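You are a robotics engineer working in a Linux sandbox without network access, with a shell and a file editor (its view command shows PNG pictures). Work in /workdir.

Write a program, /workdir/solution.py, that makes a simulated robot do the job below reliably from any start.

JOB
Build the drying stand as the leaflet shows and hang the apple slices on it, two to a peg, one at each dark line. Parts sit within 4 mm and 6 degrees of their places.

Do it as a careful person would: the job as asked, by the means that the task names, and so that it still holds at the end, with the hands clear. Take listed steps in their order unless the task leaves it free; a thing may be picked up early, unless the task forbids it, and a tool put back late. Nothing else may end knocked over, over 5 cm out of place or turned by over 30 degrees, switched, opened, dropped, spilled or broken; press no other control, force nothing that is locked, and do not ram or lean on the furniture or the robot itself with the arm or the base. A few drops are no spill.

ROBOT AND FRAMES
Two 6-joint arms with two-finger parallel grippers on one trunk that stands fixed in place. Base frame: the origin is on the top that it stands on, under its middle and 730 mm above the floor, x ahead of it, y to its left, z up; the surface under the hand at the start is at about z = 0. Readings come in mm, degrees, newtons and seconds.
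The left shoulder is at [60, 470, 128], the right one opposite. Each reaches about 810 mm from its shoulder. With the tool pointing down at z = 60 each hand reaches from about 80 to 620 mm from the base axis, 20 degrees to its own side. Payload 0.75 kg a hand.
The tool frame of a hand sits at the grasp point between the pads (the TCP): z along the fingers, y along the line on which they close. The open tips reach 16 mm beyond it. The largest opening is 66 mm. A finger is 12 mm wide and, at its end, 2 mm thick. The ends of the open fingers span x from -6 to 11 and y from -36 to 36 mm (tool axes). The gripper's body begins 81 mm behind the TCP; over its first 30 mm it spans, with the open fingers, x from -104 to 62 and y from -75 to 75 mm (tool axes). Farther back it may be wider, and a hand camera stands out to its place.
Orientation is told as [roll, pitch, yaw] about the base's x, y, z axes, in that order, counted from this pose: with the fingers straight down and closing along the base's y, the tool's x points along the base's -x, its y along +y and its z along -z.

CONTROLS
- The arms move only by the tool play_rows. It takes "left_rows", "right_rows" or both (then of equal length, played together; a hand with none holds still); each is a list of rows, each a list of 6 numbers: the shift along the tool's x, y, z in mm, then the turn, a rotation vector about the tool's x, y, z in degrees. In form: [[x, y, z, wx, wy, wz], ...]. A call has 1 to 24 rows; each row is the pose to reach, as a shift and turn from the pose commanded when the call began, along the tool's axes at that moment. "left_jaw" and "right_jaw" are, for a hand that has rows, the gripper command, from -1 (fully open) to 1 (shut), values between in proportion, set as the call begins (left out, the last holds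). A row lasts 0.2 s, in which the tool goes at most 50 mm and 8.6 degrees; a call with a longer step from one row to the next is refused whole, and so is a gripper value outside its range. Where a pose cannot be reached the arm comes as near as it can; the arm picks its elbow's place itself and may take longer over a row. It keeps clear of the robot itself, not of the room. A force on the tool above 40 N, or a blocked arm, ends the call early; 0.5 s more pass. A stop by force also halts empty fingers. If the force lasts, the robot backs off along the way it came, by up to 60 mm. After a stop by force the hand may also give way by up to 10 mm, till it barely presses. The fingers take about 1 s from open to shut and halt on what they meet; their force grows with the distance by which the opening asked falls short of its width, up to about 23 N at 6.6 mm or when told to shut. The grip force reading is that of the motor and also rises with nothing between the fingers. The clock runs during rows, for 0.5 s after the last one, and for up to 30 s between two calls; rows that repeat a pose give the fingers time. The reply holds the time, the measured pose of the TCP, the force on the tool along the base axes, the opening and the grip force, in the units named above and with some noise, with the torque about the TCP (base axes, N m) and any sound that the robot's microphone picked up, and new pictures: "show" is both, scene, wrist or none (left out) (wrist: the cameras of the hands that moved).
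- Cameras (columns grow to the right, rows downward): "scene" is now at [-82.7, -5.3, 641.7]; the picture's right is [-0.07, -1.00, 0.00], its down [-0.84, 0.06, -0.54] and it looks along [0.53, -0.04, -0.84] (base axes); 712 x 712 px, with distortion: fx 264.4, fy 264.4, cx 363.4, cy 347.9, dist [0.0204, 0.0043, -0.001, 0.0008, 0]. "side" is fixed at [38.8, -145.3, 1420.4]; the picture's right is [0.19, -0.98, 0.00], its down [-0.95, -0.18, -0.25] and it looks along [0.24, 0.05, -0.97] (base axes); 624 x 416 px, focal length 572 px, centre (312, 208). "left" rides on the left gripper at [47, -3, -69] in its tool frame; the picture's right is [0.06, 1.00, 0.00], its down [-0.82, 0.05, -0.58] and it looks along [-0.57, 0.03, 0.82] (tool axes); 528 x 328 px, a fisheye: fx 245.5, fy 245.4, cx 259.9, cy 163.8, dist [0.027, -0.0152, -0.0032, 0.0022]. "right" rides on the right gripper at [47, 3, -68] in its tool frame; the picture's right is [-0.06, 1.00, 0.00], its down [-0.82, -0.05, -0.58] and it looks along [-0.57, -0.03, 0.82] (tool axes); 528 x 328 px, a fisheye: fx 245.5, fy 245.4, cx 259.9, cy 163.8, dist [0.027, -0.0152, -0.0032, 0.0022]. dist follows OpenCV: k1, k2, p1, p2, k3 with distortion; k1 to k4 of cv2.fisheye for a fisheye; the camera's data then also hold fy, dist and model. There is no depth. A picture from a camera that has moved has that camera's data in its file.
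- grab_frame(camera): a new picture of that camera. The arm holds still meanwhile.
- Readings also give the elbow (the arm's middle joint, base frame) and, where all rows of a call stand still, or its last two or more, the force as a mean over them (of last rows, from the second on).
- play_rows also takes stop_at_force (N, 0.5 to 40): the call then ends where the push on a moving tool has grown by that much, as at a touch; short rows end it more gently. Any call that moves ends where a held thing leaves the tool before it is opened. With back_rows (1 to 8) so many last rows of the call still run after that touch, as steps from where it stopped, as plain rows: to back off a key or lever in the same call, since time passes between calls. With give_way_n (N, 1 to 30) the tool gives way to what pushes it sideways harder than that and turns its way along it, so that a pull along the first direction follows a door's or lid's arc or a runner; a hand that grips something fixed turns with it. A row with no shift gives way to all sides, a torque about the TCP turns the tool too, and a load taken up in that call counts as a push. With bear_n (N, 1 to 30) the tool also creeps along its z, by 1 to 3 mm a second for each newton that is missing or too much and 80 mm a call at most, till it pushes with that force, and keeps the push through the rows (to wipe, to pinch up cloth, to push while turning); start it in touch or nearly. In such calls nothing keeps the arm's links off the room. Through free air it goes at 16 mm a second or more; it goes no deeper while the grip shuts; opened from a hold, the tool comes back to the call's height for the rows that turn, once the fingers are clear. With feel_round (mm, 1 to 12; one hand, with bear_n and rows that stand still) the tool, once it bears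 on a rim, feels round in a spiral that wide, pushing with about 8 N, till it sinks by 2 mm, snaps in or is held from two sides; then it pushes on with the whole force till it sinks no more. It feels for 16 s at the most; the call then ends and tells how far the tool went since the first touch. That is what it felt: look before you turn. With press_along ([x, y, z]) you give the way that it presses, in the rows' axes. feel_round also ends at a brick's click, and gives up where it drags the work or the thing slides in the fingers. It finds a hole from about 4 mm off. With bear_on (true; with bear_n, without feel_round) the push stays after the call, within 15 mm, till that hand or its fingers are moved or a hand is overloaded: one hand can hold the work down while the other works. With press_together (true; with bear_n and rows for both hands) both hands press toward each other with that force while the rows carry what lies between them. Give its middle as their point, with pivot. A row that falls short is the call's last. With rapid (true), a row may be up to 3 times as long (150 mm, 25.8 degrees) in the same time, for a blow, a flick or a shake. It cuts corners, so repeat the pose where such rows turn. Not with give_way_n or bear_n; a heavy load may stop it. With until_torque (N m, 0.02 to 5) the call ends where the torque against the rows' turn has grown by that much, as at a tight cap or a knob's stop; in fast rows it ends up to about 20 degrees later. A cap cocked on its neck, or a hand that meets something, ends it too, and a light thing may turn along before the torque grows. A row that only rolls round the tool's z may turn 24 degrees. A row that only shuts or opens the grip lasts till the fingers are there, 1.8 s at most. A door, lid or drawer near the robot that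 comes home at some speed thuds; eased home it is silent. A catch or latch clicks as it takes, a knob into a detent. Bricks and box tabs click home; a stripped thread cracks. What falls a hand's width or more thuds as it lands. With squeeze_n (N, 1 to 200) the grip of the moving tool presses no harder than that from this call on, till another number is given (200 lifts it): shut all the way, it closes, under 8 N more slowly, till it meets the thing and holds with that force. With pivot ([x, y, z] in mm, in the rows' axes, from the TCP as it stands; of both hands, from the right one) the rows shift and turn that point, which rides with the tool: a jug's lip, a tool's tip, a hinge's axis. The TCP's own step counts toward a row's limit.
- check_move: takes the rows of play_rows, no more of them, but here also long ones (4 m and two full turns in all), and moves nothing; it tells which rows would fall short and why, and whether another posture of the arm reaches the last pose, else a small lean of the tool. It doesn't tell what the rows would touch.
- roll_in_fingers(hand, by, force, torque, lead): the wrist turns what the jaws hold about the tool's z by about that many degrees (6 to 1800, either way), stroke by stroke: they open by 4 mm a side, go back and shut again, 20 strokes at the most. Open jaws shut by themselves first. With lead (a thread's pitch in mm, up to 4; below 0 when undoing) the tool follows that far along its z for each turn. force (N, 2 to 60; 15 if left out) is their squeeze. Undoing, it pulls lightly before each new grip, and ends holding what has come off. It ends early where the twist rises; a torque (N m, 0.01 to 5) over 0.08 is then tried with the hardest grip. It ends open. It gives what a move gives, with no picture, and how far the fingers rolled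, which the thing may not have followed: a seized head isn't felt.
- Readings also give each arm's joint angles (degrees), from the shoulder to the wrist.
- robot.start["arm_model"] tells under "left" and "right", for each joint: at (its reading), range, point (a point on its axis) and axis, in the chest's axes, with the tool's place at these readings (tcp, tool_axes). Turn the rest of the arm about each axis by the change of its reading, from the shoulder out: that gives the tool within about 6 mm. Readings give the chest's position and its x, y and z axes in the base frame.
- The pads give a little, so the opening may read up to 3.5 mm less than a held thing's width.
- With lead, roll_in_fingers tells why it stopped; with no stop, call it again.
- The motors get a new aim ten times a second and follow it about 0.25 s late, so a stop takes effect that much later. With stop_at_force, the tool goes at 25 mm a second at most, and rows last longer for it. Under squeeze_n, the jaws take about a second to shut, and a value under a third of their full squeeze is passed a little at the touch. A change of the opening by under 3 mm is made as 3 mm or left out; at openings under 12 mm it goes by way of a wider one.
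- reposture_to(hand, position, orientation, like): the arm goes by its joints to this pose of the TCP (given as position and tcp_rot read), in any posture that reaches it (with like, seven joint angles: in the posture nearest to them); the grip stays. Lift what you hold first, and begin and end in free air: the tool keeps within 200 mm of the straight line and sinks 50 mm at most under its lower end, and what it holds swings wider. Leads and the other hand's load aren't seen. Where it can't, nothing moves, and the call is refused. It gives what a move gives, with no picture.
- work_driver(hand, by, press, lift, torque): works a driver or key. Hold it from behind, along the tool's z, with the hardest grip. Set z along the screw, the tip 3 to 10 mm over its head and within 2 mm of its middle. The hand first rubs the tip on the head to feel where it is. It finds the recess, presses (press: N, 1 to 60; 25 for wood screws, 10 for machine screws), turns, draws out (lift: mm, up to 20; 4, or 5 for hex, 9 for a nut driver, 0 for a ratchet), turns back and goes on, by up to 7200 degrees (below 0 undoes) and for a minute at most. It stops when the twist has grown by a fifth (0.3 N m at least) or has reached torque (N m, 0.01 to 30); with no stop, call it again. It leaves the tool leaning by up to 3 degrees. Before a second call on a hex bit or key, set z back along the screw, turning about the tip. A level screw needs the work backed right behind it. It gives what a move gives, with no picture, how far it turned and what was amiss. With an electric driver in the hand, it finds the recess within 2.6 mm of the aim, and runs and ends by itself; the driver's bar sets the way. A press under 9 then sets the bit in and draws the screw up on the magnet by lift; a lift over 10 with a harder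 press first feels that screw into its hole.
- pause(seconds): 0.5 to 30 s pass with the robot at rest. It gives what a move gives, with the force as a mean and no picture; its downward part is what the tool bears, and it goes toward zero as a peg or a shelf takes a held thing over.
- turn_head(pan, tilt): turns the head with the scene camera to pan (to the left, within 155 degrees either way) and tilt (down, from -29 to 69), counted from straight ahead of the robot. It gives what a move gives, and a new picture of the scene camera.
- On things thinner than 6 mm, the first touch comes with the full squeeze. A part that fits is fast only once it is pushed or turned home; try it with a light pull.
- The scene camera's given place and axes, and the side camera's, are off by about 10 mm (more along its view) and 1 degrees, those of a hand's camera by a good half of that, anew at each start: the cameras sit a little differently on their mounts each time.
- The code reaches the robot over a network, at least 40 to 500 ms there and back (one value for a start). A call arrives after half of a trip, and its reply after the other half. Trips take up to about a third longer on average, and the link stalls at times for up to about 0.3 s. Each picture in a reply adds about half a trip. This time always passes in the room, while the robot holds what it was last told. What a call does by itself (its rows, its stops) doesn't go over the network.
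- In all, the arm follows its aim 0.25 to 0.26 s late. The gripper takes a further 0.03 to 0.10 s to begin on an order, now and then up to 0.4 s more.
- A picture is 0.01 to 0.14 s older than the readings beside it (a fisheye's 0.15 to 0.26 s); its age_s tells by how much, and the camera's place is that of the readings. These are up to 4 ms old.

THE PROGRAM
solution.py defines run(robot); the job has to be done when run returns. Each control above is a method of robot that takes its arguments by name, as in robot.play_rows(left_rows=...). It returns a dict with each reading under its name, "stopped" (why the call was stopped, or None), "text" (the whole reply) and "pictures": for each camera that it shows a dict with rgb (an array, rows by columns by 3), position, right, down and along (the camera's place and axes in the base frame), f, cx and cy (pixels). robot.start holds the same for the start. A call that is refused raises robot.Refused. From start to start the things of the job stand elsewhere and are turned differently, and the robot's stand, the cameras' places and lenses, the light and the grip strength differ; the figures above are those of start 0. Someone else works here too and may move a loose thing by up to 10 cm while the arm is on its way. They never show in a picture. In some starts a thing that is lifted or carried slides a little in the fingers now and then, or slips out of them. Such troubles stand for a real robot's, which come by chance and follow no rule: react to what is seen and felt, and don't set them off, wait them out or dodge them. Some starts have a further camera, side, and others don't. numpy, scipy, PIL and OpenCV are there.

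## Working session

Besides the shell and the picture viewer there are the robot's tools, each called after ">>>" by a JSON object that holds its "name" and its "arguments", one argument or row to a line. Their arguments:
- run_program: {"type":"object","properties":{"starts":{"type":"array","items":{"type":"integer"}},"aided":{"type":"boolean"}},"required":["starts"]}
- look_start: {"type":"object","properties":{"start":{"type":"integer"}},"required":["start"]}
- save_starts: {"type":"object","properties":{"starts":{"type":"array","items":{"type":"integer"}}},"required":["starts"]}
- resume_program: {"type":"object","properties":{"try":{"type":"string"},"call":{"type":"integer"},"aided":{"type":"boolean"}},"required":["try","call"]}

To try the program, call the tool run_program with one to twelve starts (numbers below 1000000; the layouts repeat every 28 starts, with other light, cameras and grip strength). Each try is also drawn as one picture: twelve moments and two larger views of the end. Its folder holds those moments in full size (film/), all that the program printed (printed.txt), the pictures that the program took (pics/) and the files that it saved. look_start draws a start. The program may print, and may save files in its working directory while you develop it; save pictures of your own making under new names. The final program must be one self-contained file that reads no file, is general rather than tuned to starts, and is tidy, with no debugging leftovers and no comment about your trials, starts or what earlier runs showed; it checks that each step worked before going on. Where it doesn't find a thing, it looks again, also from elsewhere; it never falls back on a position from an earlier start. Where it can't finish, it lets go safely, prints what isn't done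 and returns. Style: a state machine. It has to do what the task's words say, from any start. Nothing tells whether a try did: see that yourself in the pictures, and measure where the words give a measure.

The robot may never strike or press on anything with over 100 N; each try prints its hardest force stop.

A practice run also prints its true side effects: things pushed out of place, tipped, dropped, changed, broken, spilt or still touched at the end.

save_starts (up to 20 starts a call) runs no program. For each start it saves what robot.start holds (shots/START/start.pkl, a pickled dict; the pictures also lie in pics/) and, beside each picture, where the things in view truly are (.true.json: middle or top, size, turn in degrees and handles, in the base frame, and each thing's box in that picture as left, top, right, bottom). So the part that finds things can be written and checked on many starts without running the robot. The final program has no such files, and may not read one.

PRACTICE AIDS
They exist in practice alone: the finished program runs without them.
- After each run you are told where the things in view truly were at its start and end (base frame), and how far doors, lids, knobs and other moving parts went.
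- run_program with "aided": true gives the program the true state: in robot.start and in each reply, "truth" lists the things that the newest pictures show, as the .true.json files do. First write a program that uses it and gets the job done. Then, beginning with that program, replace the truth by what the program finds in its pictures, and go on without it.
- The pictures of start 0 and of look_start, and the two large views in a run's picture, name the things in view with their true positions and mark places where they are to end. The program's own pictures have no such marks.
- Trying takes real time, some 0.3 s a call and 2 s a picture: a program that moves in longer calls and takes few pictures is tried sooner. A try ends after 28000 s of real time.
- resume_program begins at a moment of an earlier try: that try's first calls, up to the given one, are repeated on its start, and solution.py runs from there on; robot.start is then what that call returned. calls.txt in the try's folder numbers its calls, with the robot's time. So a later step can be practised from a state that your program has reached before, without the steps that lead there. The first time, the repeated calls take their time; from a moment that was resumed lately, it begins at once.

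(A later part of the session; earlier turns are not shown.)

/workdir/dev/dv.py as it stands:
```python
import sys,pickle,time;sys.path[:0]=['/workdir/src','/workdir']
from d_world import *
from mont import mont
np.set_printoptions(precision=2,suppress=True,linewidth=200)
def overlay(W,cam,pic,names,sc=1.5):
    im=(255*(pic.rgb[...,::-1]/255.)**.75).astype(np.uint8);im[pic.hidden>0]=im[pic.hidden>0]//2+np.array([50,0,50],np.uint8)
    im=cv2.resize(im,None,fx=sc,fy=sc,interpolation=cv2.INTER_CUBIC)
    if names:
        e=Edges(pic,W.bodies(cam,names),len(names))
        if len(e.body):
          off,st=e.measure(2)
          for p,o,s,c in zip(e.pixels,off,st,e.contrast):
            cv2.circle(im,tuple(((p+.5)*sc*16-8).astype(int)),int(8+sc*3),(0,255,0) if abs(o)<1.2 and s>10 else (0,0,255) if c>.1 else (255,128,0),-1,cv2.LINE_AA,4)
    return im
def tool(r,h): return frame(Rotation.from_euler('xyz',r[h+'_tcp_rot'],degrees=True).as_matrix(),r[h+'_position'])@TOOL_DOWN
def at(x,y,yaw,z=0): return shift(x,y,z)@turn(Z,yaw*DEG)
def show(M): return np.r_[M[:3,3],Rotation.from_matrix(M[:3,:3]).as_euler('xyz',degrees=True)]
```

```bash
cd /workdir; python dev/sm.py 028_start76 028_start78 | cut -c1-300
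```

```text
# 028_start76

c24 s R
   !! Trouble in BRING: the foot is not where it should be <m66 c39 r mast:0.85>
    RECOVERR lp20,p9,p-1, [-0. -0. -1.1 0. -0.1 0.6]
c67 f R lp17,p12,11,p11,10, WITHDRAW [-0.1 0.2 -1.2 -0.3 0.3 0.2]
c108 h4 L l
   !! Trouble in LINE_UP: the bar is not where it should be <m127 c132 l p3:0.92>
    RECOVERL l
   !! Trouble in LINE_UP: the bar is not where it should be <m143 c149 l p3:0.91>
    RECOVERL l
   !! Trouble in LINE_UP: the bar is not where it should be <m159 c165 l p3:0.92>
    RECOVER PUT_DOWN CHECK [-0.4 -0. 0.6 -0. 0.8 0.2] [ 0.1 0.1 -0.4 -0.3 0.2 -0.2] SEEK
c194 h4 L l
   !! Trouble in LINE_UP: the bar is not where it should be <m192 c215 l p3:0.91>
    RECOVERL l
   !! Trouble in LINE_UP: the bar is not where it should be <m208 c232 l p3:0.92>
    RECOVERL l
   !! Trouble in LINE_UP: the bar is not where it should be <m224 c249 l p3:0.92>
    RECOVER PUT_DOWN CHECK [ 0. 0. -0.2 -0.1 0.2 0.2] [ 0.1 0.1 -0.3 -0.1 0. -0.2] SEEK
c283 h4 L l
   !! Trouble in LINE_UP: the bar is not where it should be <m259 c305 l p3:0.90>
    RECOVERL l
   !! Trouble in LINE_UP: the bar is not where it should be <m275 c321 l p3:0.92>
    RECOVERL l
   !! Trouble in LINE_UP: the bar is not where it should be <m291 c337 l p3:0.92>
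    RECOVER PUT_DOWN CHECK [ 0.9 0.2 1.1 0.3 -2.5 1. ] [ 0.3 0.7 -0.3 0.5 -0.6 0.4] SEEK
c372 h4 L l
   !! Trouble in LINE_UP: the bar is not where it should be <m324 c394 l p3:0.91>
    RECOVERL l
   !! Trouble in LINE_UP: the bar is not where it should be <m340 c410 l p3:0.92>
    RECOVER GIVE_UP
   !! undone ['hole 4', 'hole 3', 'hole 2', 'hole 1', 'inner line of peg 2', 'inner line of peg 4', 'inner line of peg 1', 'inner line of peg 3', 'outer lin
   
# 028_start78

c22 s L>R
   !! Trouble in BRING: the foot is not where it should be <m70 c53 r mast:0.94>
    RECOVERR l
   !! Trouble in LINE_UP: the foot is not where it should be <m83 c65 r mast:0.95>
    RECOVERR
   !! Trouble in BRING: the foot is not where it should be <m92 c75 r mast:0.93>
    RECOVER PUT_DOWN SEEK
c102 s R
   !! Trouble in BRING: the foot is not where it should be <m235 c116 r mast:0.84>
    RECOVERR
   !! Trouble in BRING: the foot is not where it should be <m244 c126 r mast:0.87>
    RECOVERR
   !! Trouble in BRING: the foot is not where it should be <m253 c136 r mast:0.83>
    RECOVER PUT_DOWN SEEK
c158 s R
   !! Trouble in BRING: the foot is not where it should be <m372 c173 r mast:0.83>
    RECOVERR
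   !! Trouble in BRING: the foot is not where it should be <m381 c183 r mast:0.87>
    RECOVERR
   !! Trouble in BRING: the foot is not where it should be <m390 c193 r mast:0.88>
    RECOVER PUT_DOWN SEEK
c217 s R
   !! Trouble in BRING: the foot is not where it should be <m501 c231 r mast:0.85>
    RECOVERR
   !! Trouble in BRING: the foot is not where it should be <m510 c241 r mast:0.82>
    RECOVER GIVE_UP
   !! undone ['socket', 'fork', 'hole 1', 'hole 2', 'hole 3', 'hole 4', 'inner line of peg 3', 'inner line of peg 1', 'inner line of peg 4', 'inner line of 
   
```

```bash
cd /workdir; python dev/sm.py 028_start82 028_start83 | cut -c1-300
```

```text
# 028_start82

c27 s R lp17,p7,p
   !! Trouble in PUSH: the foot is not where it should be <m82 c57 r mast:0.97>
    RECOVER WITHDRAW [ 0. 0.2 -0.9 0.1 0.6 0.5]
c65 f R lp20,p10,p9,9,p9,9, WITHDRAW [-0. -0.1 -0.1 0.1 -0.9 -0.6]
c108 h4 R lp20,19,p16,15,p12,12,p9,8,p6,7, unseen<m161 c162 r p3:0.00> CHECK unseen<m168 c166 r p3:0.01> unseen<m175 c168 r p3:0.00> unseen<m182 c170 r p3:0.00> SEEK
   !! Trouble in SEEK: the peg3 is nowhere to be seen
    RECOVER SEEK
c223 h4 R
   !! Trouble in BRING: the bar is not where it should be <m893 c239 r p2:0.98>
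    RECOVERR
   !! Trouble in BRING: the bar is not where it should be <m901 c251 r p2:0.98>
    RECOVER PUT_DOWN CHECK unseen<m910 c275 r bar:0.04> unseen<m917 c278 r bar:0.01> unseen<m924 c280 r bar:0.32> SEEK SEEK
c298 f L>R lp18,p7,p
   !! Trouble in PUSH: the mast is not where it should be <m1014 c347 r bar:0.83>
    RECOVER WITHDRAW unseen<m1021 c355 r bar:0.00> CHECK unseen<m1028 c359 r bar:0.01> unseen<m1035 c362 r bar:0.00> unseen<m1042 c364 r bar:0.40> SEEK
c394 f 
   !! Trouble in PICK: no hand can bring a bar to the fork
    RECOVER SEEK
c416 f 
   !! Trouble in PICK: the bar is not where it should be <m1169 c420 r bar:0.01>
    RECOVER SEEK
c435 f 
   !! Trouble in PICK: no hand can bring a bar to the fork
    RECOVER SEEK
   !! Trouble in SEEK: the bar is nowhere to be seen
    RECOVER SEEK
   !! Trouble in SEEK: the bar is nowhere to be seen
    RECOVER SEEK
   !! Trouble in SEEK: the bar is nowhere to be seen
    RECOVER SEEK
c580 f 
   !! Trouble in PICK: the bar is not where it should be <m1475 c584 r bar:0.03>
    RECOVER SEEK
   !! Trouble in SEEK: the bar is nowhere to be seen
    RECOVER SEEK
c638 f 
   !! Trouble in PICK: no hand can bring a bar to the fork
    RECOVER SEEK
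   !! Trouble in SEEK: the bar is nowhere to be seen
    RECOVER GIVE_UP
   !! undone ['fork', 'hole 4', 'hole 3', 'hole 2', 'hole 1', 'inner line of peg 2', 'inner line of peg 4', 'inner line of peg 1', 'inner line of peg 3', 'o
   
# 028_start83

c23 s L lp19,p6,p-1, [-0. -0. -1. -0.1 0.2 -0.2]
c54 f R lp12,p-0, [-0. -0.4 -0.2 0.7 -0.1 0.5]
c86 h1 L lp20,22, WITHDRAW41, lp18,p13,p8,p1,p0, [-0.1 -0.6 0. 0.9 -0. -1.3]
c138 h2 L lp20,14,p7,p0, [ 0. -0.4 0. 1.3 -0. 0.9]
c172 h3 L lp22,21,p13,p6,p0, [-0. -0.4 -0. 1.1 -0. -0.3]
c210 h4 L lp20,11,p4,p0, [-0.1 -0.3 -0.1 2. -0. -1.1] INSPECT
c251 i3 R lt23,
   !! Trouble in THREAD: the right arm was stopped: stopped in row 7 (right hand): the held thing left the tool; the commanded pose is now the measured one
    RECOVER SEEK INSPECT CHECK unseen<m257 c307 l p3:0.00> unseen<m264 c309 l p3:0.02> unseen<m271 c311 l p3:0.03> CHECK unseen<m278 c313 l p2:0.12> unseen<m285 c315 l p2:0.03> unseen<m292 c317 l p2:0.02> CHECK unseen<m299 c320 r p0:0.10> unseen<m306 c322 r p0:0.00> unseen<m313 c324 r p0:0.01> SEEK 
c352 h1 R lp15,p10,p2,p0, [-0.1 -0.4 0.1 1.5 -0. -0.2]
c386 h2 L lp15,p8,p0, [ 0. -0.3 -0. 1.4 0. 0.1]
c420 h4 R lp17,p14,15,p10,p3,p1, [-0. -0.7 -0. 0.3 0. -0.8] INSPECT
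c467 i3 R
   !! Trouble in BRING: the peg1 is not where it should be <m629 c481 r s0:0.80>
    RECOVERR lt5, [ 0.2 0.5 -0.1 0.5 0. -0.4]
c507 i1 R lt6, [-0.3 -0.7 0. -0.2 0. -0.6]
c538 i4 R lt5, [-0.1 -1. -0.1 0.6 0. -0.3]
c568 i2 R lt6, [ 0.1 0.2 -0.1 -0.2 0. -0.4]
c599 o3 R lt6, [-0.3 -0.4 -0. -0.4 0. 0.4]
c629 o1 R lt6, [-0.3 -2.4 0. -3.1 -0. 3.1]
c660 o4 R lt5, [ 0.4 0.6 -0.1 -0.1 -0. -0.2]
c690 o2 
   !! Trouble in PICK: no hand can bring a slice to the outer line of peg 2
    RECOVER SEEK
c707 o2 
   !! Trouble in PICK: no hand can bring a slice to the outer line of peg 2
    RECOVER SEEK
c724 o2 
   !! Trouble in PICK: no hand can bring a slice to the outer line of peg 2
    RECOVER SEEK
c741 o2 
   !! Trouble in PICK: no hand can bring a slice to the outer line of peg 2
    RECOVER SEEK
c758 o2 
   !! Trouble in PICK: no hand can bring a slice to the outer line of peg 2
    RECOVER SEEK
c774 o2 
   !! Trouble in PICK: no hand can bring a slice to the outer line of peg 2
    RECOVER SEEK
c790 o2 
   !! Trouble in PICK: no hand can bring a slice to the outer line of peg 2
    RECOVER SEEK
c806 o2 
   !! Trouble in PICK: no hand can bring a slice to the outer line of peg 2
    RECOVER SEEK
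c822 o2 
   !! Trouble in PICK: no hand can bring a slice to the outer line of peg 2
    RECOVER SEEK
c838 o2 
   !! Trouble in PICK: no hand can bring a slice to the outer line of peg 2
    RECOVER SEEK
c854 o2 
   !! Trouble in PICK: no hand can bring a slice to the outer line of peg 2
    RECOVER GIVE_UP
   !! undone ['hole 3', 'outer line of peg 2']
   
```

```bash
cd /workdir; cat dev/lk.py; grep -n "m12[0-7] \|m11[89] " runs/028_start76/log.txt | cut -c1-140; echo; grep -n "m6[4-9] \|m70 \|m8[0-3] " runs/028_start78/log.txt | cut -c1-140
```

```text
"""python lk.py RUN scale cols [crop=x0,y0,x1,y1] m1 m2r(raw) m3n(rematch) ..."""
from dv import *
import i_job,glob
def load(run,m):
    d=glob.glob(f'/workdir/runs/{run}*')[0]
    before,cam,pf,names,after,truth=pickle.load(open(f'{d}/lk/m{m:03d}.pkl','rb'));W=pickle.loads(before)
    p=Picture.__new__(Picture);p.__dict__=pickle.load(open(pf,'rb'));p.rgb=p.rgb.astype(np.float32)
    return W,cam,p,names,after,truth
if __name__=='__main__':
    run,sc,cols=sys.argv[1],float(sys.argv[2]),int(sys.argv[3]);ims=[];crop=None;lab=[]
    for a in sys.argv[4:]:
        if a.startswith('crop='): crop=[int(int(v)*sc) for v in a[5:].split(',')];continue
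        W,cam,p,names,after,truth=load(run,int(a.rstrip('rnb')))
        if a[-1]=='n': print(a,{k:round(v,2) for k,v in W.match(cam,p,names).items()})
        elif a[-1]!='b': W.parent,W.seat,W.error=after['p'],after['s'],after['e']
        if a[-1]=='r': p.hidden[:]=0
        im=overlay(W,cam,p,[] if a[-1]=='r' else [n for n in W.things() if n!='leaflet'],sc)
        ims.append(im[crop[1]:crop[3],crop[0]:crop[2]] if crop else im);lab.append(a)
    mont(ims,'/workdir/v/a.png',cols,1,labels=lab)
203:   m118 c127 l foot:0.94 mast:0.75 bar:0.58
204:   m119 c127 l p3:0.94
207:   m120 c129 l foot:0.70 mast:0.87 bar:0.65
208:   m121 c129 l foot:0.70 mast:0.82 bar:0.65
209:   m122 c129 l foot:0.81 mast:0.87 bar:0.63
210:   m123 c129 l p3:0.91
211:   m124 c132 l foot:0.77 mast:0.72 bar:0.49
212:   m125 c132 l foot:0.82 mast:0.72 bar:0.43
213:   m126 c132 l foot:0.84 mast:0.73 bar:0.49
214:   m127 c132 l p3:0.92

89:   m64 c40 r mast:0.97
91:   m65 c42 r mast:0.99
96:   m66 c51 r mast:0.97
100:   m67 c53 r foot:0.37
101:   m68 c53 r foot:0.34
102:   m69 c53 r foot:0.36
103:   m70 c53 r mast:0.94
123:   m80 c65 r foot:0.35
124:   m81 c65 r foot:0.34
125:   m82 c65 r foot:0.51
126:   m83 c65 r mast:0.95
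```

```bash
cd /workdir; cat src/c_vision.py
```

```text
from b_shapes import *

# ---------------------------------------------------------------- pictures and edges

def tint(rgb):
    logs = np.log(rgb + 5)
    return np.stack([logs[..., 0] - logs[..., 1], logs[..., 2] - logs[..., 1],
                     0.4 * np.log((rgb.mean(-1) + 5) / 88)], -1)


def sample(image, pixels):
    """The image's values at these pixels, interpolated."""
    flat = pixels.astype(np.float32).reshape(len(pixels), -1, 2)
    values = cv2.remap(image, flat, None, cv2.INTER_LINEAR, borderMode=cv2.BORDER_REPLICATE)
    return values.reshape(pixels.shape[:-1] + image.shape[2:])


class Picture:
    """A picture with its lens, and a mask of what the robot hides in it."""

    def __init__(self, data):
        self.rgb = np.asarray(data["rgb"], np.float32)
        self.focal = np.array([data["f"], data.get("fy", data["f"])])
        self.centre = np.array([data["cx"], data["cy"]])
        self.lens = np.array(data.get("dist", np.zeros(5)), float)
        self.fisheye = data.get("model") == "fisheye"
        left, _, right = np.linalg.svd(np.c_[data["right"], data["down"], data["along"]])
        self.pose = frame(left @ right, data["position"])
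        self.hidden = np.zeros(self.rgb.shape[:2], np.uint8)
        self.blurred = {}

    def tints(self, blur):
        if blur not in self.blurred:
            self.blurred[blur] = tint(cv2.GaussianBlur(self.rgb, (0, 0), blur)).astype(np.float32)
        return self.blurred[blur]

    def pixels(self, points):
        """Where points of the camera's frame show."""
        k = self.lens
        if self.fisheye:
            radius = np.linalg.norm(points[..., :2], axis=-1, keepdims=True) + 1e-9
            angle = np.arctan2(radius, points[..., 2:])
            flat = points[..., :2] / radius * angle * np.polyval([*k[3::-1], 1], np.minimum(angle, 1.3) ** 2)
        else:
            flat = points[..., :2] / np.maximum(points[..., 2:], 1e-3)
            square = np.minimum((flat ** 2).sum(-1, keepdims=True), 5)
            flat = (flat * (np.polyval([k[4], k[1], k[0], 1], square) + 2 * (flat @ k[[3, 2]])[..., None])
                    + square * k[[3, 2]])
        return flat * self.focal + self.centre

    def rays(self, pixels):
        flat = (pixels - self.centre) / self.focal
        for _ in range(5):
            size = np.linalg.norm(flat, axis=-1, keepdims=True) + 1e-9
            rays = np.concatenate([flat, size / np.tan(size) if self.fisheye else np.ones_like(size)], -1)
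            flat = flat + (pixels - self.pixels(rays)) / self.focal
        return unit(rays)

    def shows(self, points):
        """Which points of the camera's frame lie in the picture, clear of the mask."""
        pixels = self.pixels(points)
        clipped = np.clip(pixels, 4, np.array(self.hidden.shape[::-1]) - 5)
        inside = (points[..., Z] > 8) & (clipped == pixels).all(-1)
        if self.fisheye:
            inside &= np.linalg.norm(pixels - self.centre, axis=-1) < self.hidden.shape[1] / 2 - 12
        return inside & (self.hidden[clipped[..., 1].astype(int), clipped[..., 0].astype(int)] == 0)

    def hide_fingers(self, view, opening):
        mask = np.zeros_like(self.hidden)
        height, width = mask.shape
        for side, corners in itertools.product((-1, 1), FINGER_HIDES):
            corners = on_finger(corners, side, opening)
            rim = np.concatenate([np.linspace(a, b, 8) for a, b in zip(corners[:-1], corners[1:])])
            rim = self.pixels(carry(view, rim))
            rim = np.r_[rim, [(width / 2 + side * width, 2 * height), (rim[0, 0], 2 * height)]]
            cv2.fillPoly(mask, [rim.astype(np.int32)], 1)
        self.hidden |= cv2.dilate(mask, np.ones((7, 7), np.uint8))


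def cast(bodies, rays, shrink=0):
    """For rays of the camera: the depth and the number of the first body met (-1 for none)."""
    depth, first = np.full(len(rays), np.inf), np.full(len(rays), -1)
    for number, (shape, view) in enumerate(bodies):
        middle = carry(view, [shape.middle])[0]
        near = np.nonzero(middle @ middle - np.maximum(rays @ middle, 0) ** 2 < shape.size ** 2)[0]
        if len(near):
            reach = shape.cast(inverse(view)[:3, 3], rays[near] @ view[:3, :3], shrink)
            closer = reach < depth[near]
            depth[near[closer]], first[near[closer]] = reach[closer], number
    return depth, first


class Edges:
    """The edge points that a picture should show of the first bodies of a list.

    Each has a normal that points out of its colour, the step in tint expected across it,
    and its motion in the picture for a twist of its body.
    """

    def __init__(self, picture, bodies, count):
        self.picture = picture
        parts = [self.project(number, *bodies[number]) for number in range(count)]
        self.body, self.piece, colour, points, self.pixels, self.normal, marked, self.motion = [
            np.concatenate(column) for column in zip(*parts)]
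        self.range = np.linalg.norm(points, axis=1)
        clear = cast(bodies, unit(points), 0.25)[0] > self.range - 0.3
        inner, outer = [cast(bodies, picture.rays(self.pixels + side * self.normal))[1] for side in (-1.5, 1.5)]
        flip = ~marked & (inner != self.body)
        self.normal[flip] *= -1
        clear &= ~flip | (outer == self.body)
        beyond = np.where(marked, self.body, np.where(flip, inner, outer))
        self.step = TINTS[colour] - TINTS[np.array([shape.colour for shape, _ in bodies] + [TABLE])[beyond]]
        for name in ("body", "piece", "pixels", "normal", "motion", "range", "step"):
            setattr(self, name, getattr(self, name)[clear])
        self.contrast = np.linalg.norm(self.step, axis=1)
        self.across = np.einsum("ni,nij->nj", self.normal, self.motion)

    def project(self, number, shape, view):
        points, along, valid = shape.outline(inverse(view)[:3, 3])
        seen, rotation = carry(view, points), view[:3, :3]
        pixels = self.picture.pixels(seen)
        tangent = self.picture.pixels(seen + along @ rotation.T * 0.1) - pixels
        stride = np.maximum(1, np.round(0.25 / (np.linalg.norm(tangent, axis=1) + 1e-6))).astype(int)
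        keep = valid & self.picture.shows(seen) & (np.arange(len(points)) % stride == 0)
        points, seen, pixels, inward = points[keep], seen[keep], pixels[keep], shape.inward[keep]
        slide = np.stack([self.picture.pixels(seen + 0.01 * axis) - pixels for axis in rotation.T], 2) / 0.01
        normal = unit(tangent[keep]) @ np.array([[0, 1.0], [-1, 0]])
        normal[np.einsum("ni,nij,nj->n", normal, slide, inward) > 0] *= -1
        return (np.full(len(points), number), shape.piece[keep] + 1000 * number, shape.colours[keep], seen, pixels,
                normal, inward.any(1), np.concatenate([slide, np.cross(points[:, None], slide)], 2))

    def agreement(self, step):
        """From 0 to 1: how well steps in tint (points, tries, 3) fit the expected ones."""
        signed = np.einsum("nmc,nc->nm", step, self.step) / (0.45 * self.contrast ** 2 + 1e-6)[:, None]
        plain = np.exp(-(step[..., :2] ** 2).sum(-1) / 0.09)
        return np.where(self.contrast[:, None] > 0.1, np.clip(signed, 0, 1), plain)

    def measure(self, reach):
        """The offset along each normal to the best edge within reach, and that edge's strength."""
        steps = np.arange(-reach - 2.5, reach + 2.6, 0.5)
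        tangent = self.normal @ np.array([[0, -1.0], [1, 0]])
        grid = (self.pixels[:, None, None] + steps[:, None, None] * self.normal[:, None, None]
                + np.array([-1.5, -0.5, 0.5, 1.5])[:, None] * tangent[:, None, None])
        profile = sample(self.picture.rgb, grid).mean(2)
        slope = np.linalg.norm(profile[:, 6:-2] - profile[:, 2:-6], axis=2)
        tints = tint(profile)
        strength = (slope * self.agreement(tints[:, :-8] - tints[:, 8:]))[:, 1:-1]
        before, at, after, steps = slope[:, :-2], slope[:, 1:-1], slope[:, 2:], steps[5:-5]
        strength = strength * ((at >= before) & (at > after))
        best = (np.sqrt(strength) * np.exp(-(steps / reach) ** 2)).argmax(1)
        before, at, after, strength = [a[np.arange(len(best)), best] for a in (before, at, after, strength)]
        return steps[best] + np.clip((before - after) / np.minimum(before + after - 2 * at, -1e-6) / 4, -0.3, 0.3), strength

    def crowded(self):
        """Which points have a parallel edge close by that could be taken for them."""
        a, b = cKDTree(self.pixels).query_pairs(5.5, output_type="ndarray").T
        facing = (self.normal[a] * self.normal[b]).sum(1)
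        apart = abs(((self.pixels[a] - self.pixels[b]) * self.normal[a]).sum(1))
        close = (abs(facing) > 0.9) & (apart > 0.8) & (apart < 3.5)
        crowded = np.zeros(len(self.pixels), bool)
        for one, other in ((a, b), (b, a)):
            alike = (self.step[one] * self.step[other]).sum(1) * facing > 0.3 * self.contrast[one] ** 2
            crowded[one[close & (alike | (self.contrast[one] < 0.1))]] = True
        return crowded

    def search(self, root):
        """Random search, from coarse to fine, for the bodies' twists; root @ root.T is their covariance."""
        pick = np.nonzero(self.contrast > 0.1)[0]
        pick = pick[::max(1, len(pick) // 200)]
        if len(pick) < 8:
            return np.zeros(len(root))
        motion = self.motion[pick] @ root.reshape(-1, 6, len(root))[self.body[pick]]
        sizes, ways = np.linalg.eigh(np.einsum("nia,nib->ab", motion, motion) / len(pick))
        sizes, ways = np.sqrt(np.maximum(sizes[-7:], 1e-9)), ways[:, -7:]
        motion, normal = motion @ ways, self.normal[pick, None]
        expected = self.step[pick] / (0.6 * self.contrast[pick, None] ** 2)
        tries = np.r_[[0 * sizes], RANDOM.normal(0, 1.2, (1500, len(sizes)))]
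        for scale in (8, 4, 4, 2, 2, 1, 1):
            if scale > sizes[-1]:
                continue
            tints = self.picture.tints(0.4 + 0.5 * scale)
            pixels = self.pixels[pick, None] + np.swapaxes(motion @ tries.T, 1, 2)
            step = sample(tints, pixels - (scale + 0.5) * normal) - sample(tints, pixels + (scale + 0.5) * normal)
            score = np.clip(np.einsum("nmc,nc->nm", step, expected), -0.3, 1).mean(0) - 0.004 * (tries ** 2).sum(1)
            best = tries[np.argsort(-score)[:20]]
            jitter = RANDOM.normal(size=(500, len(sizes))) * np.minimum(0.5, 0.45 * scale / sizes)
            tries = np.r_[best, np.repeat(best, 25, 0) + jitter]
        return root @ ways @ tries[0]

    def information(self, offset, weight, count):
        """The normal equations for the bodies' twists. Each model edge may be off as a whole by a little."""
        rows = np.zeros((len(offset), count, 6))
        rows[np.arange(len(offset)), self.body] = self.across
        rows = np.c_[rows.reshape(len(offset), -1), offset]
        member = np.unique(self.piece)[:, None] == self.piece
        bias = 0.2 ** 2 + (0.12 * self.picture.focal[0] * member.sum(1) / (member @ self.range)) ** 2
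        sums = member @ (rows * weight[:, None])
        normal = rows.T * weight @ rows - sums.T / (1 / bias + member @ weight) @ sums
        return normal[:-1, :-1], normal[:-1, -1]
```

```bash
cd /workdir/dev; python lk.py 028_start76 1.5 2 126r 126 122r 122; cp ../v/a.png ../v/a76.png; python lk.py 028_start78 1.5 2 67r 67b 82r 82; cp ../v/a.png ../v/a78.png
```

```text
(no output)
```

View /workdir/v/a76.png

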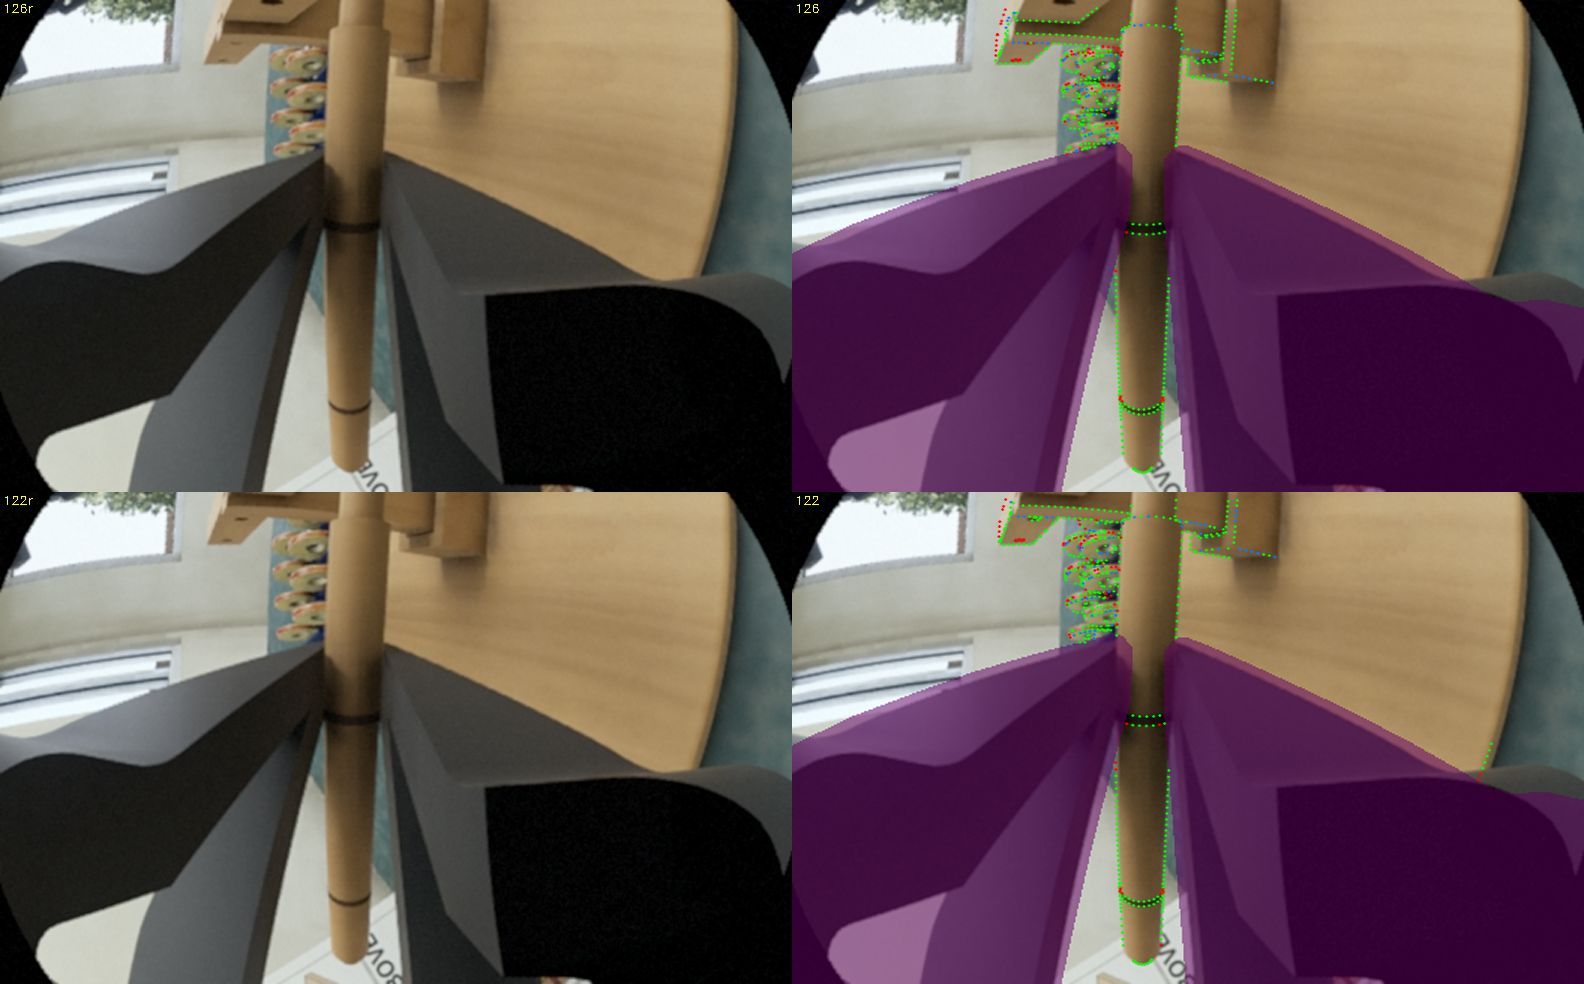

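View /workdir/v/a78.png

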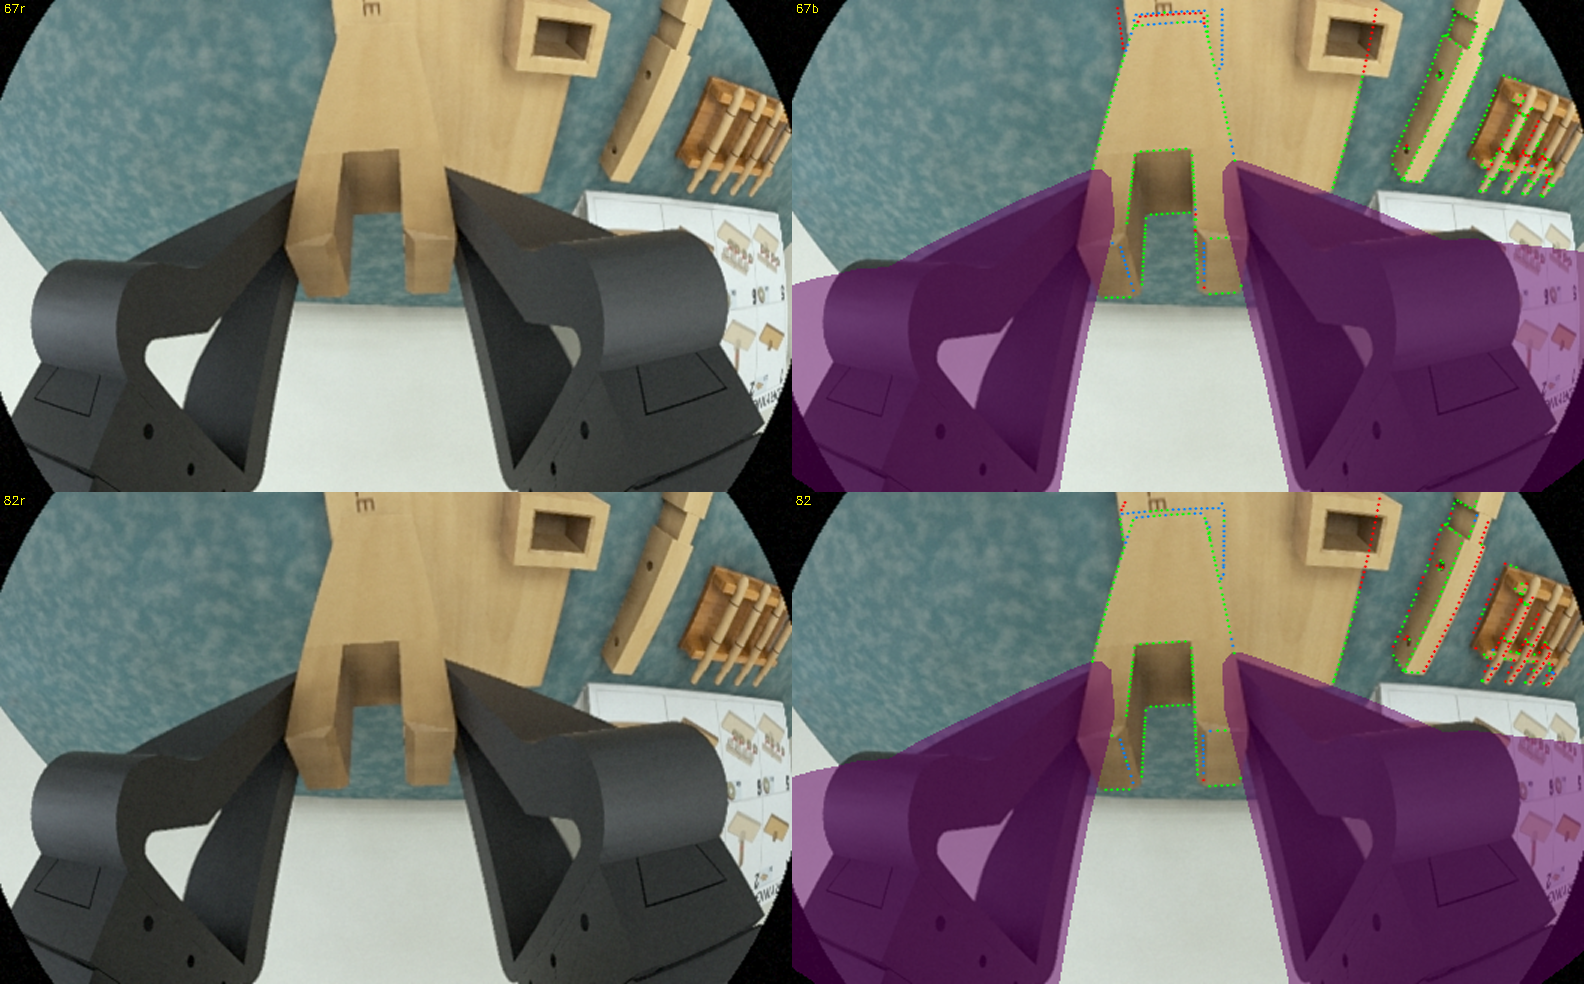

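```bash
cd /workdir; sed -n 1,75p runs/028_start78/log.txt | grep "foot\|==" | cut -c1-120; for d in runs/02[578]_*; do echo -n "${d:9} "; awk '/TOUR/{t=1} /CHOOSE/{if(t)exit} t&&/ [lr] foot/{printf "%s%s ",$3,substr($4,6)}' $d/log.txt; awk '/SURVEY/{t=1} /TOUR/{exit} t&&/ s foot/{printf "s%s ",substr($4,6)}' $d/log.txt; echo; done
```

```text
== c0 t0 real0 PREPARE None None None
== c5 t11 real11 SURVEY None None None
   m3 c6 s foot:0.76
   m4 c6 s foot:0.77
== c6 t11 real16 TOUR None None None
   m23 c10 l foot:0.78
   m37 c15 r foot:1.00
   m42 c17 r foot:0.55
   m49 c19 r foot:0.70
   m54 c21 r foot:0.68
== c22 t63 real66 CHOOSE None None None
== c22 t63 real66 PICK None socket None
start58 l0.98 l0.98 l1.00 r0.98 r0.98 r0.94 r0.94 s0.81 s0.99 
start61 l0.95 l0.97 l0.89 r0.99 r0.97 r0.98 s0.82 s1.00 
start65 l1.00 l0.97 l1.00 r0.99 r1.00 r0.98 s0.83 s1.00 
start66 l0.99 l1.00 r1.00 r0.99 r1.00 r0.98 s0.82 s1.00 
start67 l0.96 l0.98 l1.00 r0.97 r0.98 r0.95 r0.96 s0.82 s0.99 
start68 l1.00 l0.96 l0.97 r1.00 r0.99 r0.98 r0.98 s0.81 s1.00 
start69 l1.00 l0.98 l1.00 r0.99 r0.98 r1.00 r0.98 s0.99 s0.79 
start70 l1.00 l0.97 l0.93 r0.98 r0.97 r0.99 s0.99 s0.80 
start71 l0.99 l0.95 r0.98 r0.98 r1.00 r0.96 s0.79 s1.00 
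start72 l0.88 l0.97 l0.97 r1.00 r0.99 r0.95 s1.00 s0.81 
start73 l0.98 l0.99 l1.00 r0.98 r1.00 r0.99 s0.82 s0.99 
start74 l1.00 l0.99 l0.99 r0.98 r0.98 r0.99 s0.81 s0.99 
start75 l0.98 l0.98 l0.96 r1.00 r0.98 r0.95 r0.98 s0.99 s0.84 
start76 l0.98 l0.96 l0.00 r0.63 r0.00 r0.01 r0.01 s0.99 s0.79 
start77 l1.00 l0.98 l1.00 r0.99 r0.98 r0.98 s0.74 s0.92 
start78 l0.78 r1.00 r0.55 r0.70 r0.68 s0.76 s0.77 
start79 l1.00 l0.97 l1.00 r0.97 r0.99 r0.98 s1.00 s0.81 
start80 l0.95 l0.99 l1.00 r0.98 r0.98 r1.00 r0.99 s0.77 s0.99 
start81 l0.97 r0.98 r0.96 r0.97 s0.79 s0.98 
start82 l0.70 l0.92 r1.00 r0.59 r0.64 s0.80 s0.78 
start83 l1.00 l0.99 l0.97 r0.97 r0.98 r1.00 r0.98 s0.83 s1.00 
```

```bash
cd /workdir; awk '/== c108 /,/== c170 /' runs/028_start82/log.txt | grep -v "moved" | cut -c1-130 | head -80
```

```text
== c108 t231 real281 CHOOSE bar fork None
== c108 t231 real281 PICK bar hole 4 None
   m126 c112 r rest:0.92 p0:0.68 p1:0.94 p2:0.94 p3:0.97
   m127 c114 r rest:0.90 p0:0.69 p1:0.85 p2:0.94 p3:0.97
   m128 c121 r p3:0.89
== c121 t282 real378 DECIDE peg3 hole 4 right
== c121 t282 real379 BRING peg3 hole 4 right
   m129 c125 r foot:1.00 bar:1.00
   m130 c125 r p3:0.96
== c125 t299 real403 LINE_UP peg3 hole 4 right
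   m131 c127 r foot:1.00 bar:0.98
   m132 c127 r p3:0.94
   m133 c130 r foot:1.00 bar:0.98
   m134 c130 r p3:0.95
== c133 t309 real417 PUSH peg3 hole 4 right
push [ -1.3 -22.2  -0.7  -0.1   0.1  -0.1]
   m135 c135 r foot:1.00 bar:0.91
   m136 c135 r p3:0.98
     [ -0.  -19.5   0.6  -0.    0.4  -2. ] [2.9, 0.3, -1.4]
   m137 c138 r foot:1.00 bar:0.98
   m138 c138 r p3:0.97
     [  0.4 -19.    0.6  -0.2   0.9  -2.5] [1.7, -0.2, -4.4]
== c138 t320 real437 PUSH peg3 hole 4 right
push [  0.4 -19.    0.6  -0.2   0.9  -2.5]
   m139 c140 r foot:1.00 bar:0.95
   m140 c140 r p3:0.97
     [ -0.2 -16.3   0.6   0.4   0.6  -2.1] [-9.8, -2.5, 0.5]
   m141 c143 r foot:1.00 bar:0.98
   m142 c143 r p3:0.97
     [ -0.4 -15.2   0.6  -0.1   0.2  -2.1] [0.5, -0.4, -4.4]
== c143 t333 real459 PUSH peg3 hole 4 right
push [ -0.4 -15.2   0.6  -0.1   0.2  -2.1]
   m143 c145 r foot:1.00 bar:0.95
   m144 c145 r p3:0.97
     [  0.  -11.9   0.6   0.2   0.5  -2. ] [-9.4, -3.0, 1.5]
   m145 c148 r foot:0.98 bar:0.98
   m146 c148 r p3:0.97
     [  0.3 -11.5   0.6  -0.    0.8  -2.7] [7.3, 0.9, -2.7]
== c148 t346 real482 PUSH peg3 hole 4 right
push [  0.3 -11.5   0.6  -0.    0.8  -2.7]
   m147 c150 r foot:0.98 bar:0.94
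   m148 c150 r p3:0.97
     [ 0.3 -9.1  0.6 -0.1  0.8 -2.4] [-10.9, -3.6, 1.1]
   m149 c153 r foot:0.96 bar:0.94
   m150 c153 r p3:0.97
     [ 0.4 -8.4  0.5 -0.4  0.6 -2.6] [4.3, 0.0, -3.7]
== c153 t359 real505 PUSH peg3 hole 4 right
push [ 0.4 -8.4  0.5 -0.4  0.6 -2.6]
   m151 c155 r foot:0.95 bar:0.96
   m152 c155 r p3:0.97
     [ 0.4 -6.2  0.6 -0.1  1.  -2.5] [-11.6, -3.0, 0.4]
   m153 c158 r foot:0.95 bar:0.93
   m154 c158 r p3:0.96
     [ 0.4 -6.9  0.5 -0.3  1.  -2.4] [-1.7, -0.6, -3.2]
== c158 t371 real527 RELEASE peg3 hole 4 right
   m155 c162 r foot:1.00 bar:0.00 p3:0.00
   m156 c162 r foot:1.00 bar:0.00 p3:0.00
   m157 c162 r foot:1.00 bar:0.00 p3:0.00
   m158 c162 r p3:0.00
   m159 c162 r p3:0.00
   m160 c162 r p3:0.00
   m161 c162 r p3:0.00
unseen [ 0.  -6.8  0.   0.   0.   0. ]
== c162 t378 real537 CHOOSE peg3 hole 4 None
== c162 t378 real537 CHECK peg3 hole 4 None
   m162 c166 r foot:0.56 mast:0.01 bar:0.05 p3:0.01
   m163 c166 r foot:0.56 mast:0.00 bar:0.02 p3:0.01
   m164 c166 r foot:0.56 mast:0.00 bar:0.02 p3:0.01
   m165 c166 r p3:0.00
   m166 c166 r p3:0.02
   m167 c166 r p3:0.00
   m168 c166 r p3:0.01
unseen [ 0.  0. -0.  0. -0. -0.]
   m169 c168 r foot:0.67 bar:0.00 p3:0.00
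   m170 c168 r foot:0.66 bar:0.00 p3:0.00
   m171 c168 r foot:0.66 bar:0.00 p3:0.00
   m172 c168 r p3:0.00
   m173 c168 r p3:0.00
   m174 c168 r p3:0.00
   m175 c168 r p3:0.00
```

```bash
cd /workdir/dev; python lk.py 028_start78 1.6 2 crop=250,180,712,520 3 4 3b 3r; cp ../v/a.png ../v/a78.png; python lk.py 028_start82 1.6 2 crop=250,180,712,520 3 4 3b 3r; cp ../v/a.png ../v/a82.png
```

```text
Traceback (most recent call last):
  File "/workdir/dev/lk.py", line 13, in <module>
    W,cam,p,names,after,truth=load(run,int(a.rstrip('rnb')))
                              ~~~~^^^^^^^^^^^^^^^^^^^^^^^^^^
  File "/workdir/dev/lk.py", line 6, in load
    before,cam,pf,names,after,truth=pickle.load(open(f'{d}/lk/m{m:03d}.pkl','rb'));W=pickle.loads(before)
                                                ~~~~^^^^^^^^^^^^^^^^^^^^^^^^^^^^^
FileNotFoundError: [Errno 2] No such file or directory: '/workdir/runs/028_start78/lk/m003.pkl'
Traceback (most recent call last):
  File "/workdir/dev/lk.py", line 13, in <module>
    W,cam,p,names,after,truth=load(run,int(a.rstrip('rnb')))
                              ~~~~^^^^^^^^^^^^^^^^^^^^^^^^^^
  File "/workdir/dev/lk.py", line 6, in load
    before,cam,pf,names,after,truth=pickle.load(open(f'{d}/lk/m{m:03d}.pkl','rb'));W=pickle.loads(before)
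                                                ~~~~^^^^^^^^^^^^^^^^^^^^^^^^^^^^^
FileNotFoundError: [Errno 2] No such file or directory: '/workdir/runs/028_start82/lk/m003.pkl'
```

View /workdir/v/a78.png

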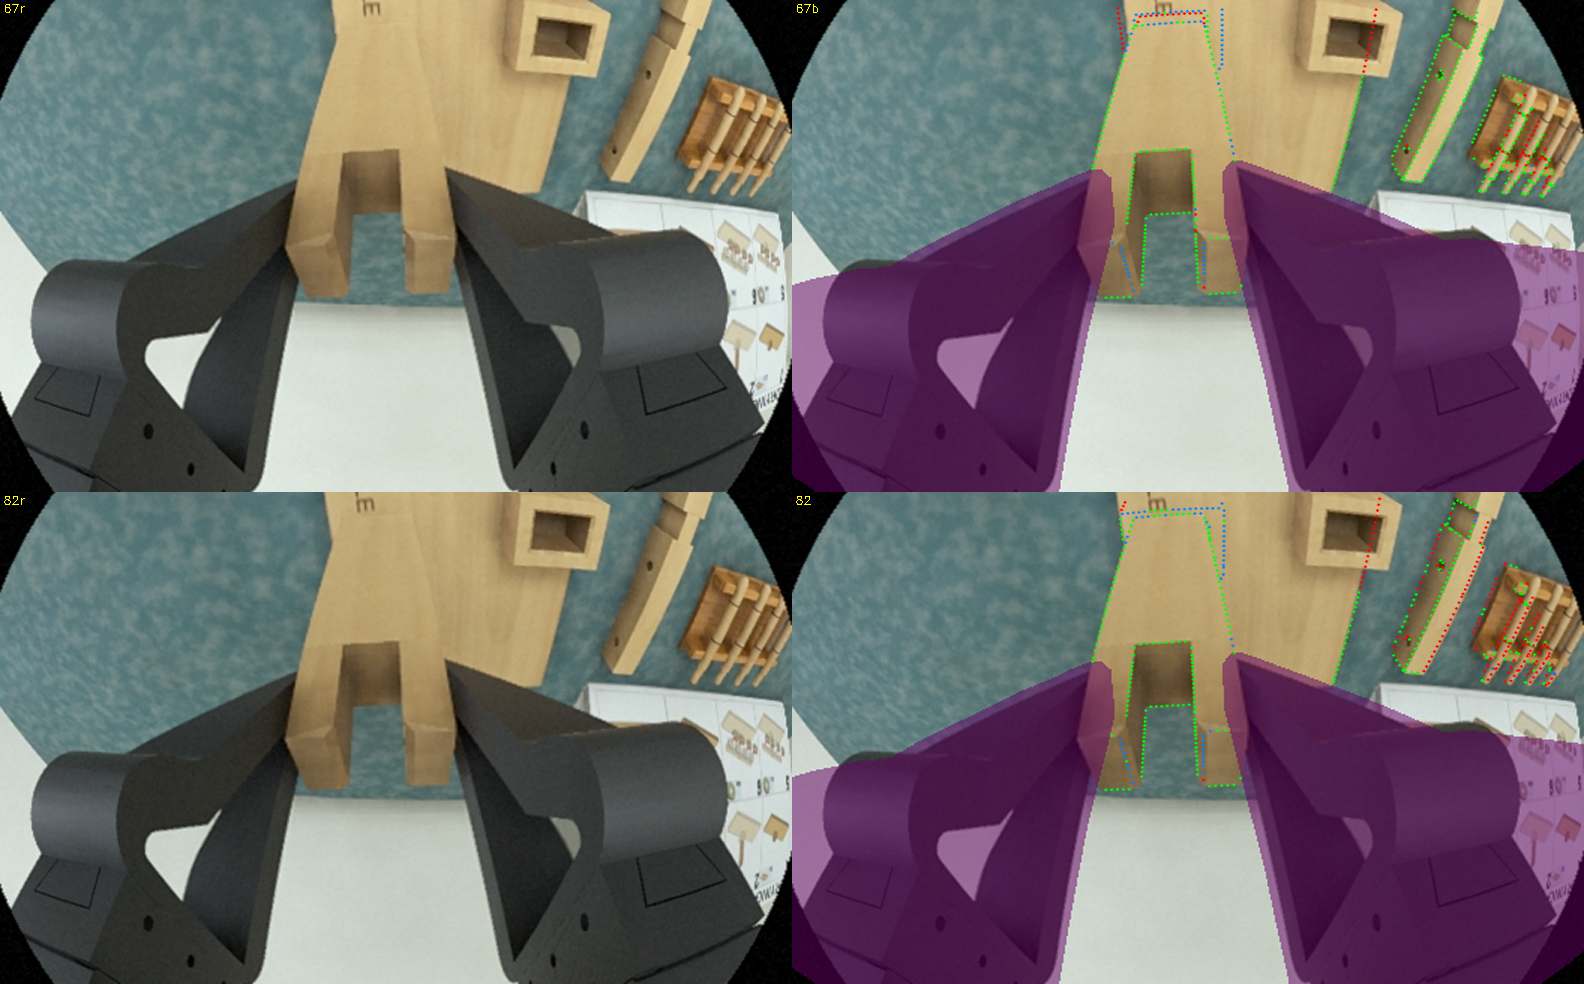

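```bash
cd /workdir; ls runs/028_start78/pics | head -12; ls runs/028_start78/ck | head -4; cat dev/dv.py; cat runs/028_start78/pics/*006*scene.json 2>/dev/null | head -c 600
```

```text
000_left.json
000_left.png
000_right.json
000_right.png
000_scene.json
000_scene.png
000_side.json
000_side.png
006_scene.json
006_scene.png
007_scene.json
007_scene.png
0000_PREPARE_0.0.pkl
0005_SURVEY_11.3.pkl
0006_TOUR_11.3.pkl
0022_CHOOSE_63.3.pkl
import sys,pickle,time;sys.path[:0]=['/workdir/src','/workdir']
from d_world import *
from mont import mont
np.set_printoptions(precision=2,suppress=True,linewidth=200)
def overlay(W,cam,pic,names,sc=1.5):
    im=(255*(pic.rgb[...,::-1]/255.)**.75).astype(np.uint8);im[pic.hidden>0]=im[pic.hidden>0]//2+np.array([50,0,50],np.uint8)
    im=cv2.resize(im,None,fx=sc,fy=sc,interpolation=cv2.INTER_CUBIC)
    if names:
        e=Edges(pic,W.bodies(cam,names),len(names))
        if len(e.body):
          off,st=e.measure(2)
          for p,o,s,c in zip(e.pixels,off,st,e.contrast):
            cv2.circle(im,tuple(((p+.5)*sc*16-8).astype(int)),int(8+sc*3),(0,255,0) if abs(o)<1.2 and s>10 else (0,0,255) if c>.1 else (255,128,0),-1,cv2.LINE_AA,4)
    return im
def tool(r,h): return frame(Rotation.from_euler('xyz',r[h+'_tcp_rot'],degrees=True).as_matrix(),r[h+'_position'])@TOOL_DOWN
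def at(x,y,yaw,z=0): return shift(x,y,z)@turn(Z,yaw*DEG)
def show(M): return np.r_[M[:3,3],Rotation.from_matrix(M[:3,:3]).as_euler('xyz',degrees=True)]
{"position": [-90.1, -0.1, 634.6], "right": [-0.0019, -1.0, 0.0], "down": [-0.8917, 0.0017, -0.4526], "along": [0.4526, -0.0008, -0.8917], "f": 339.0, "cx": 363.4, "cy": 347.9, "fy": 338.9, "dist": [0.0204, 0.0043, -0.001, 0.0008, 0], "model": "radial", "age_s": 0.022}
```

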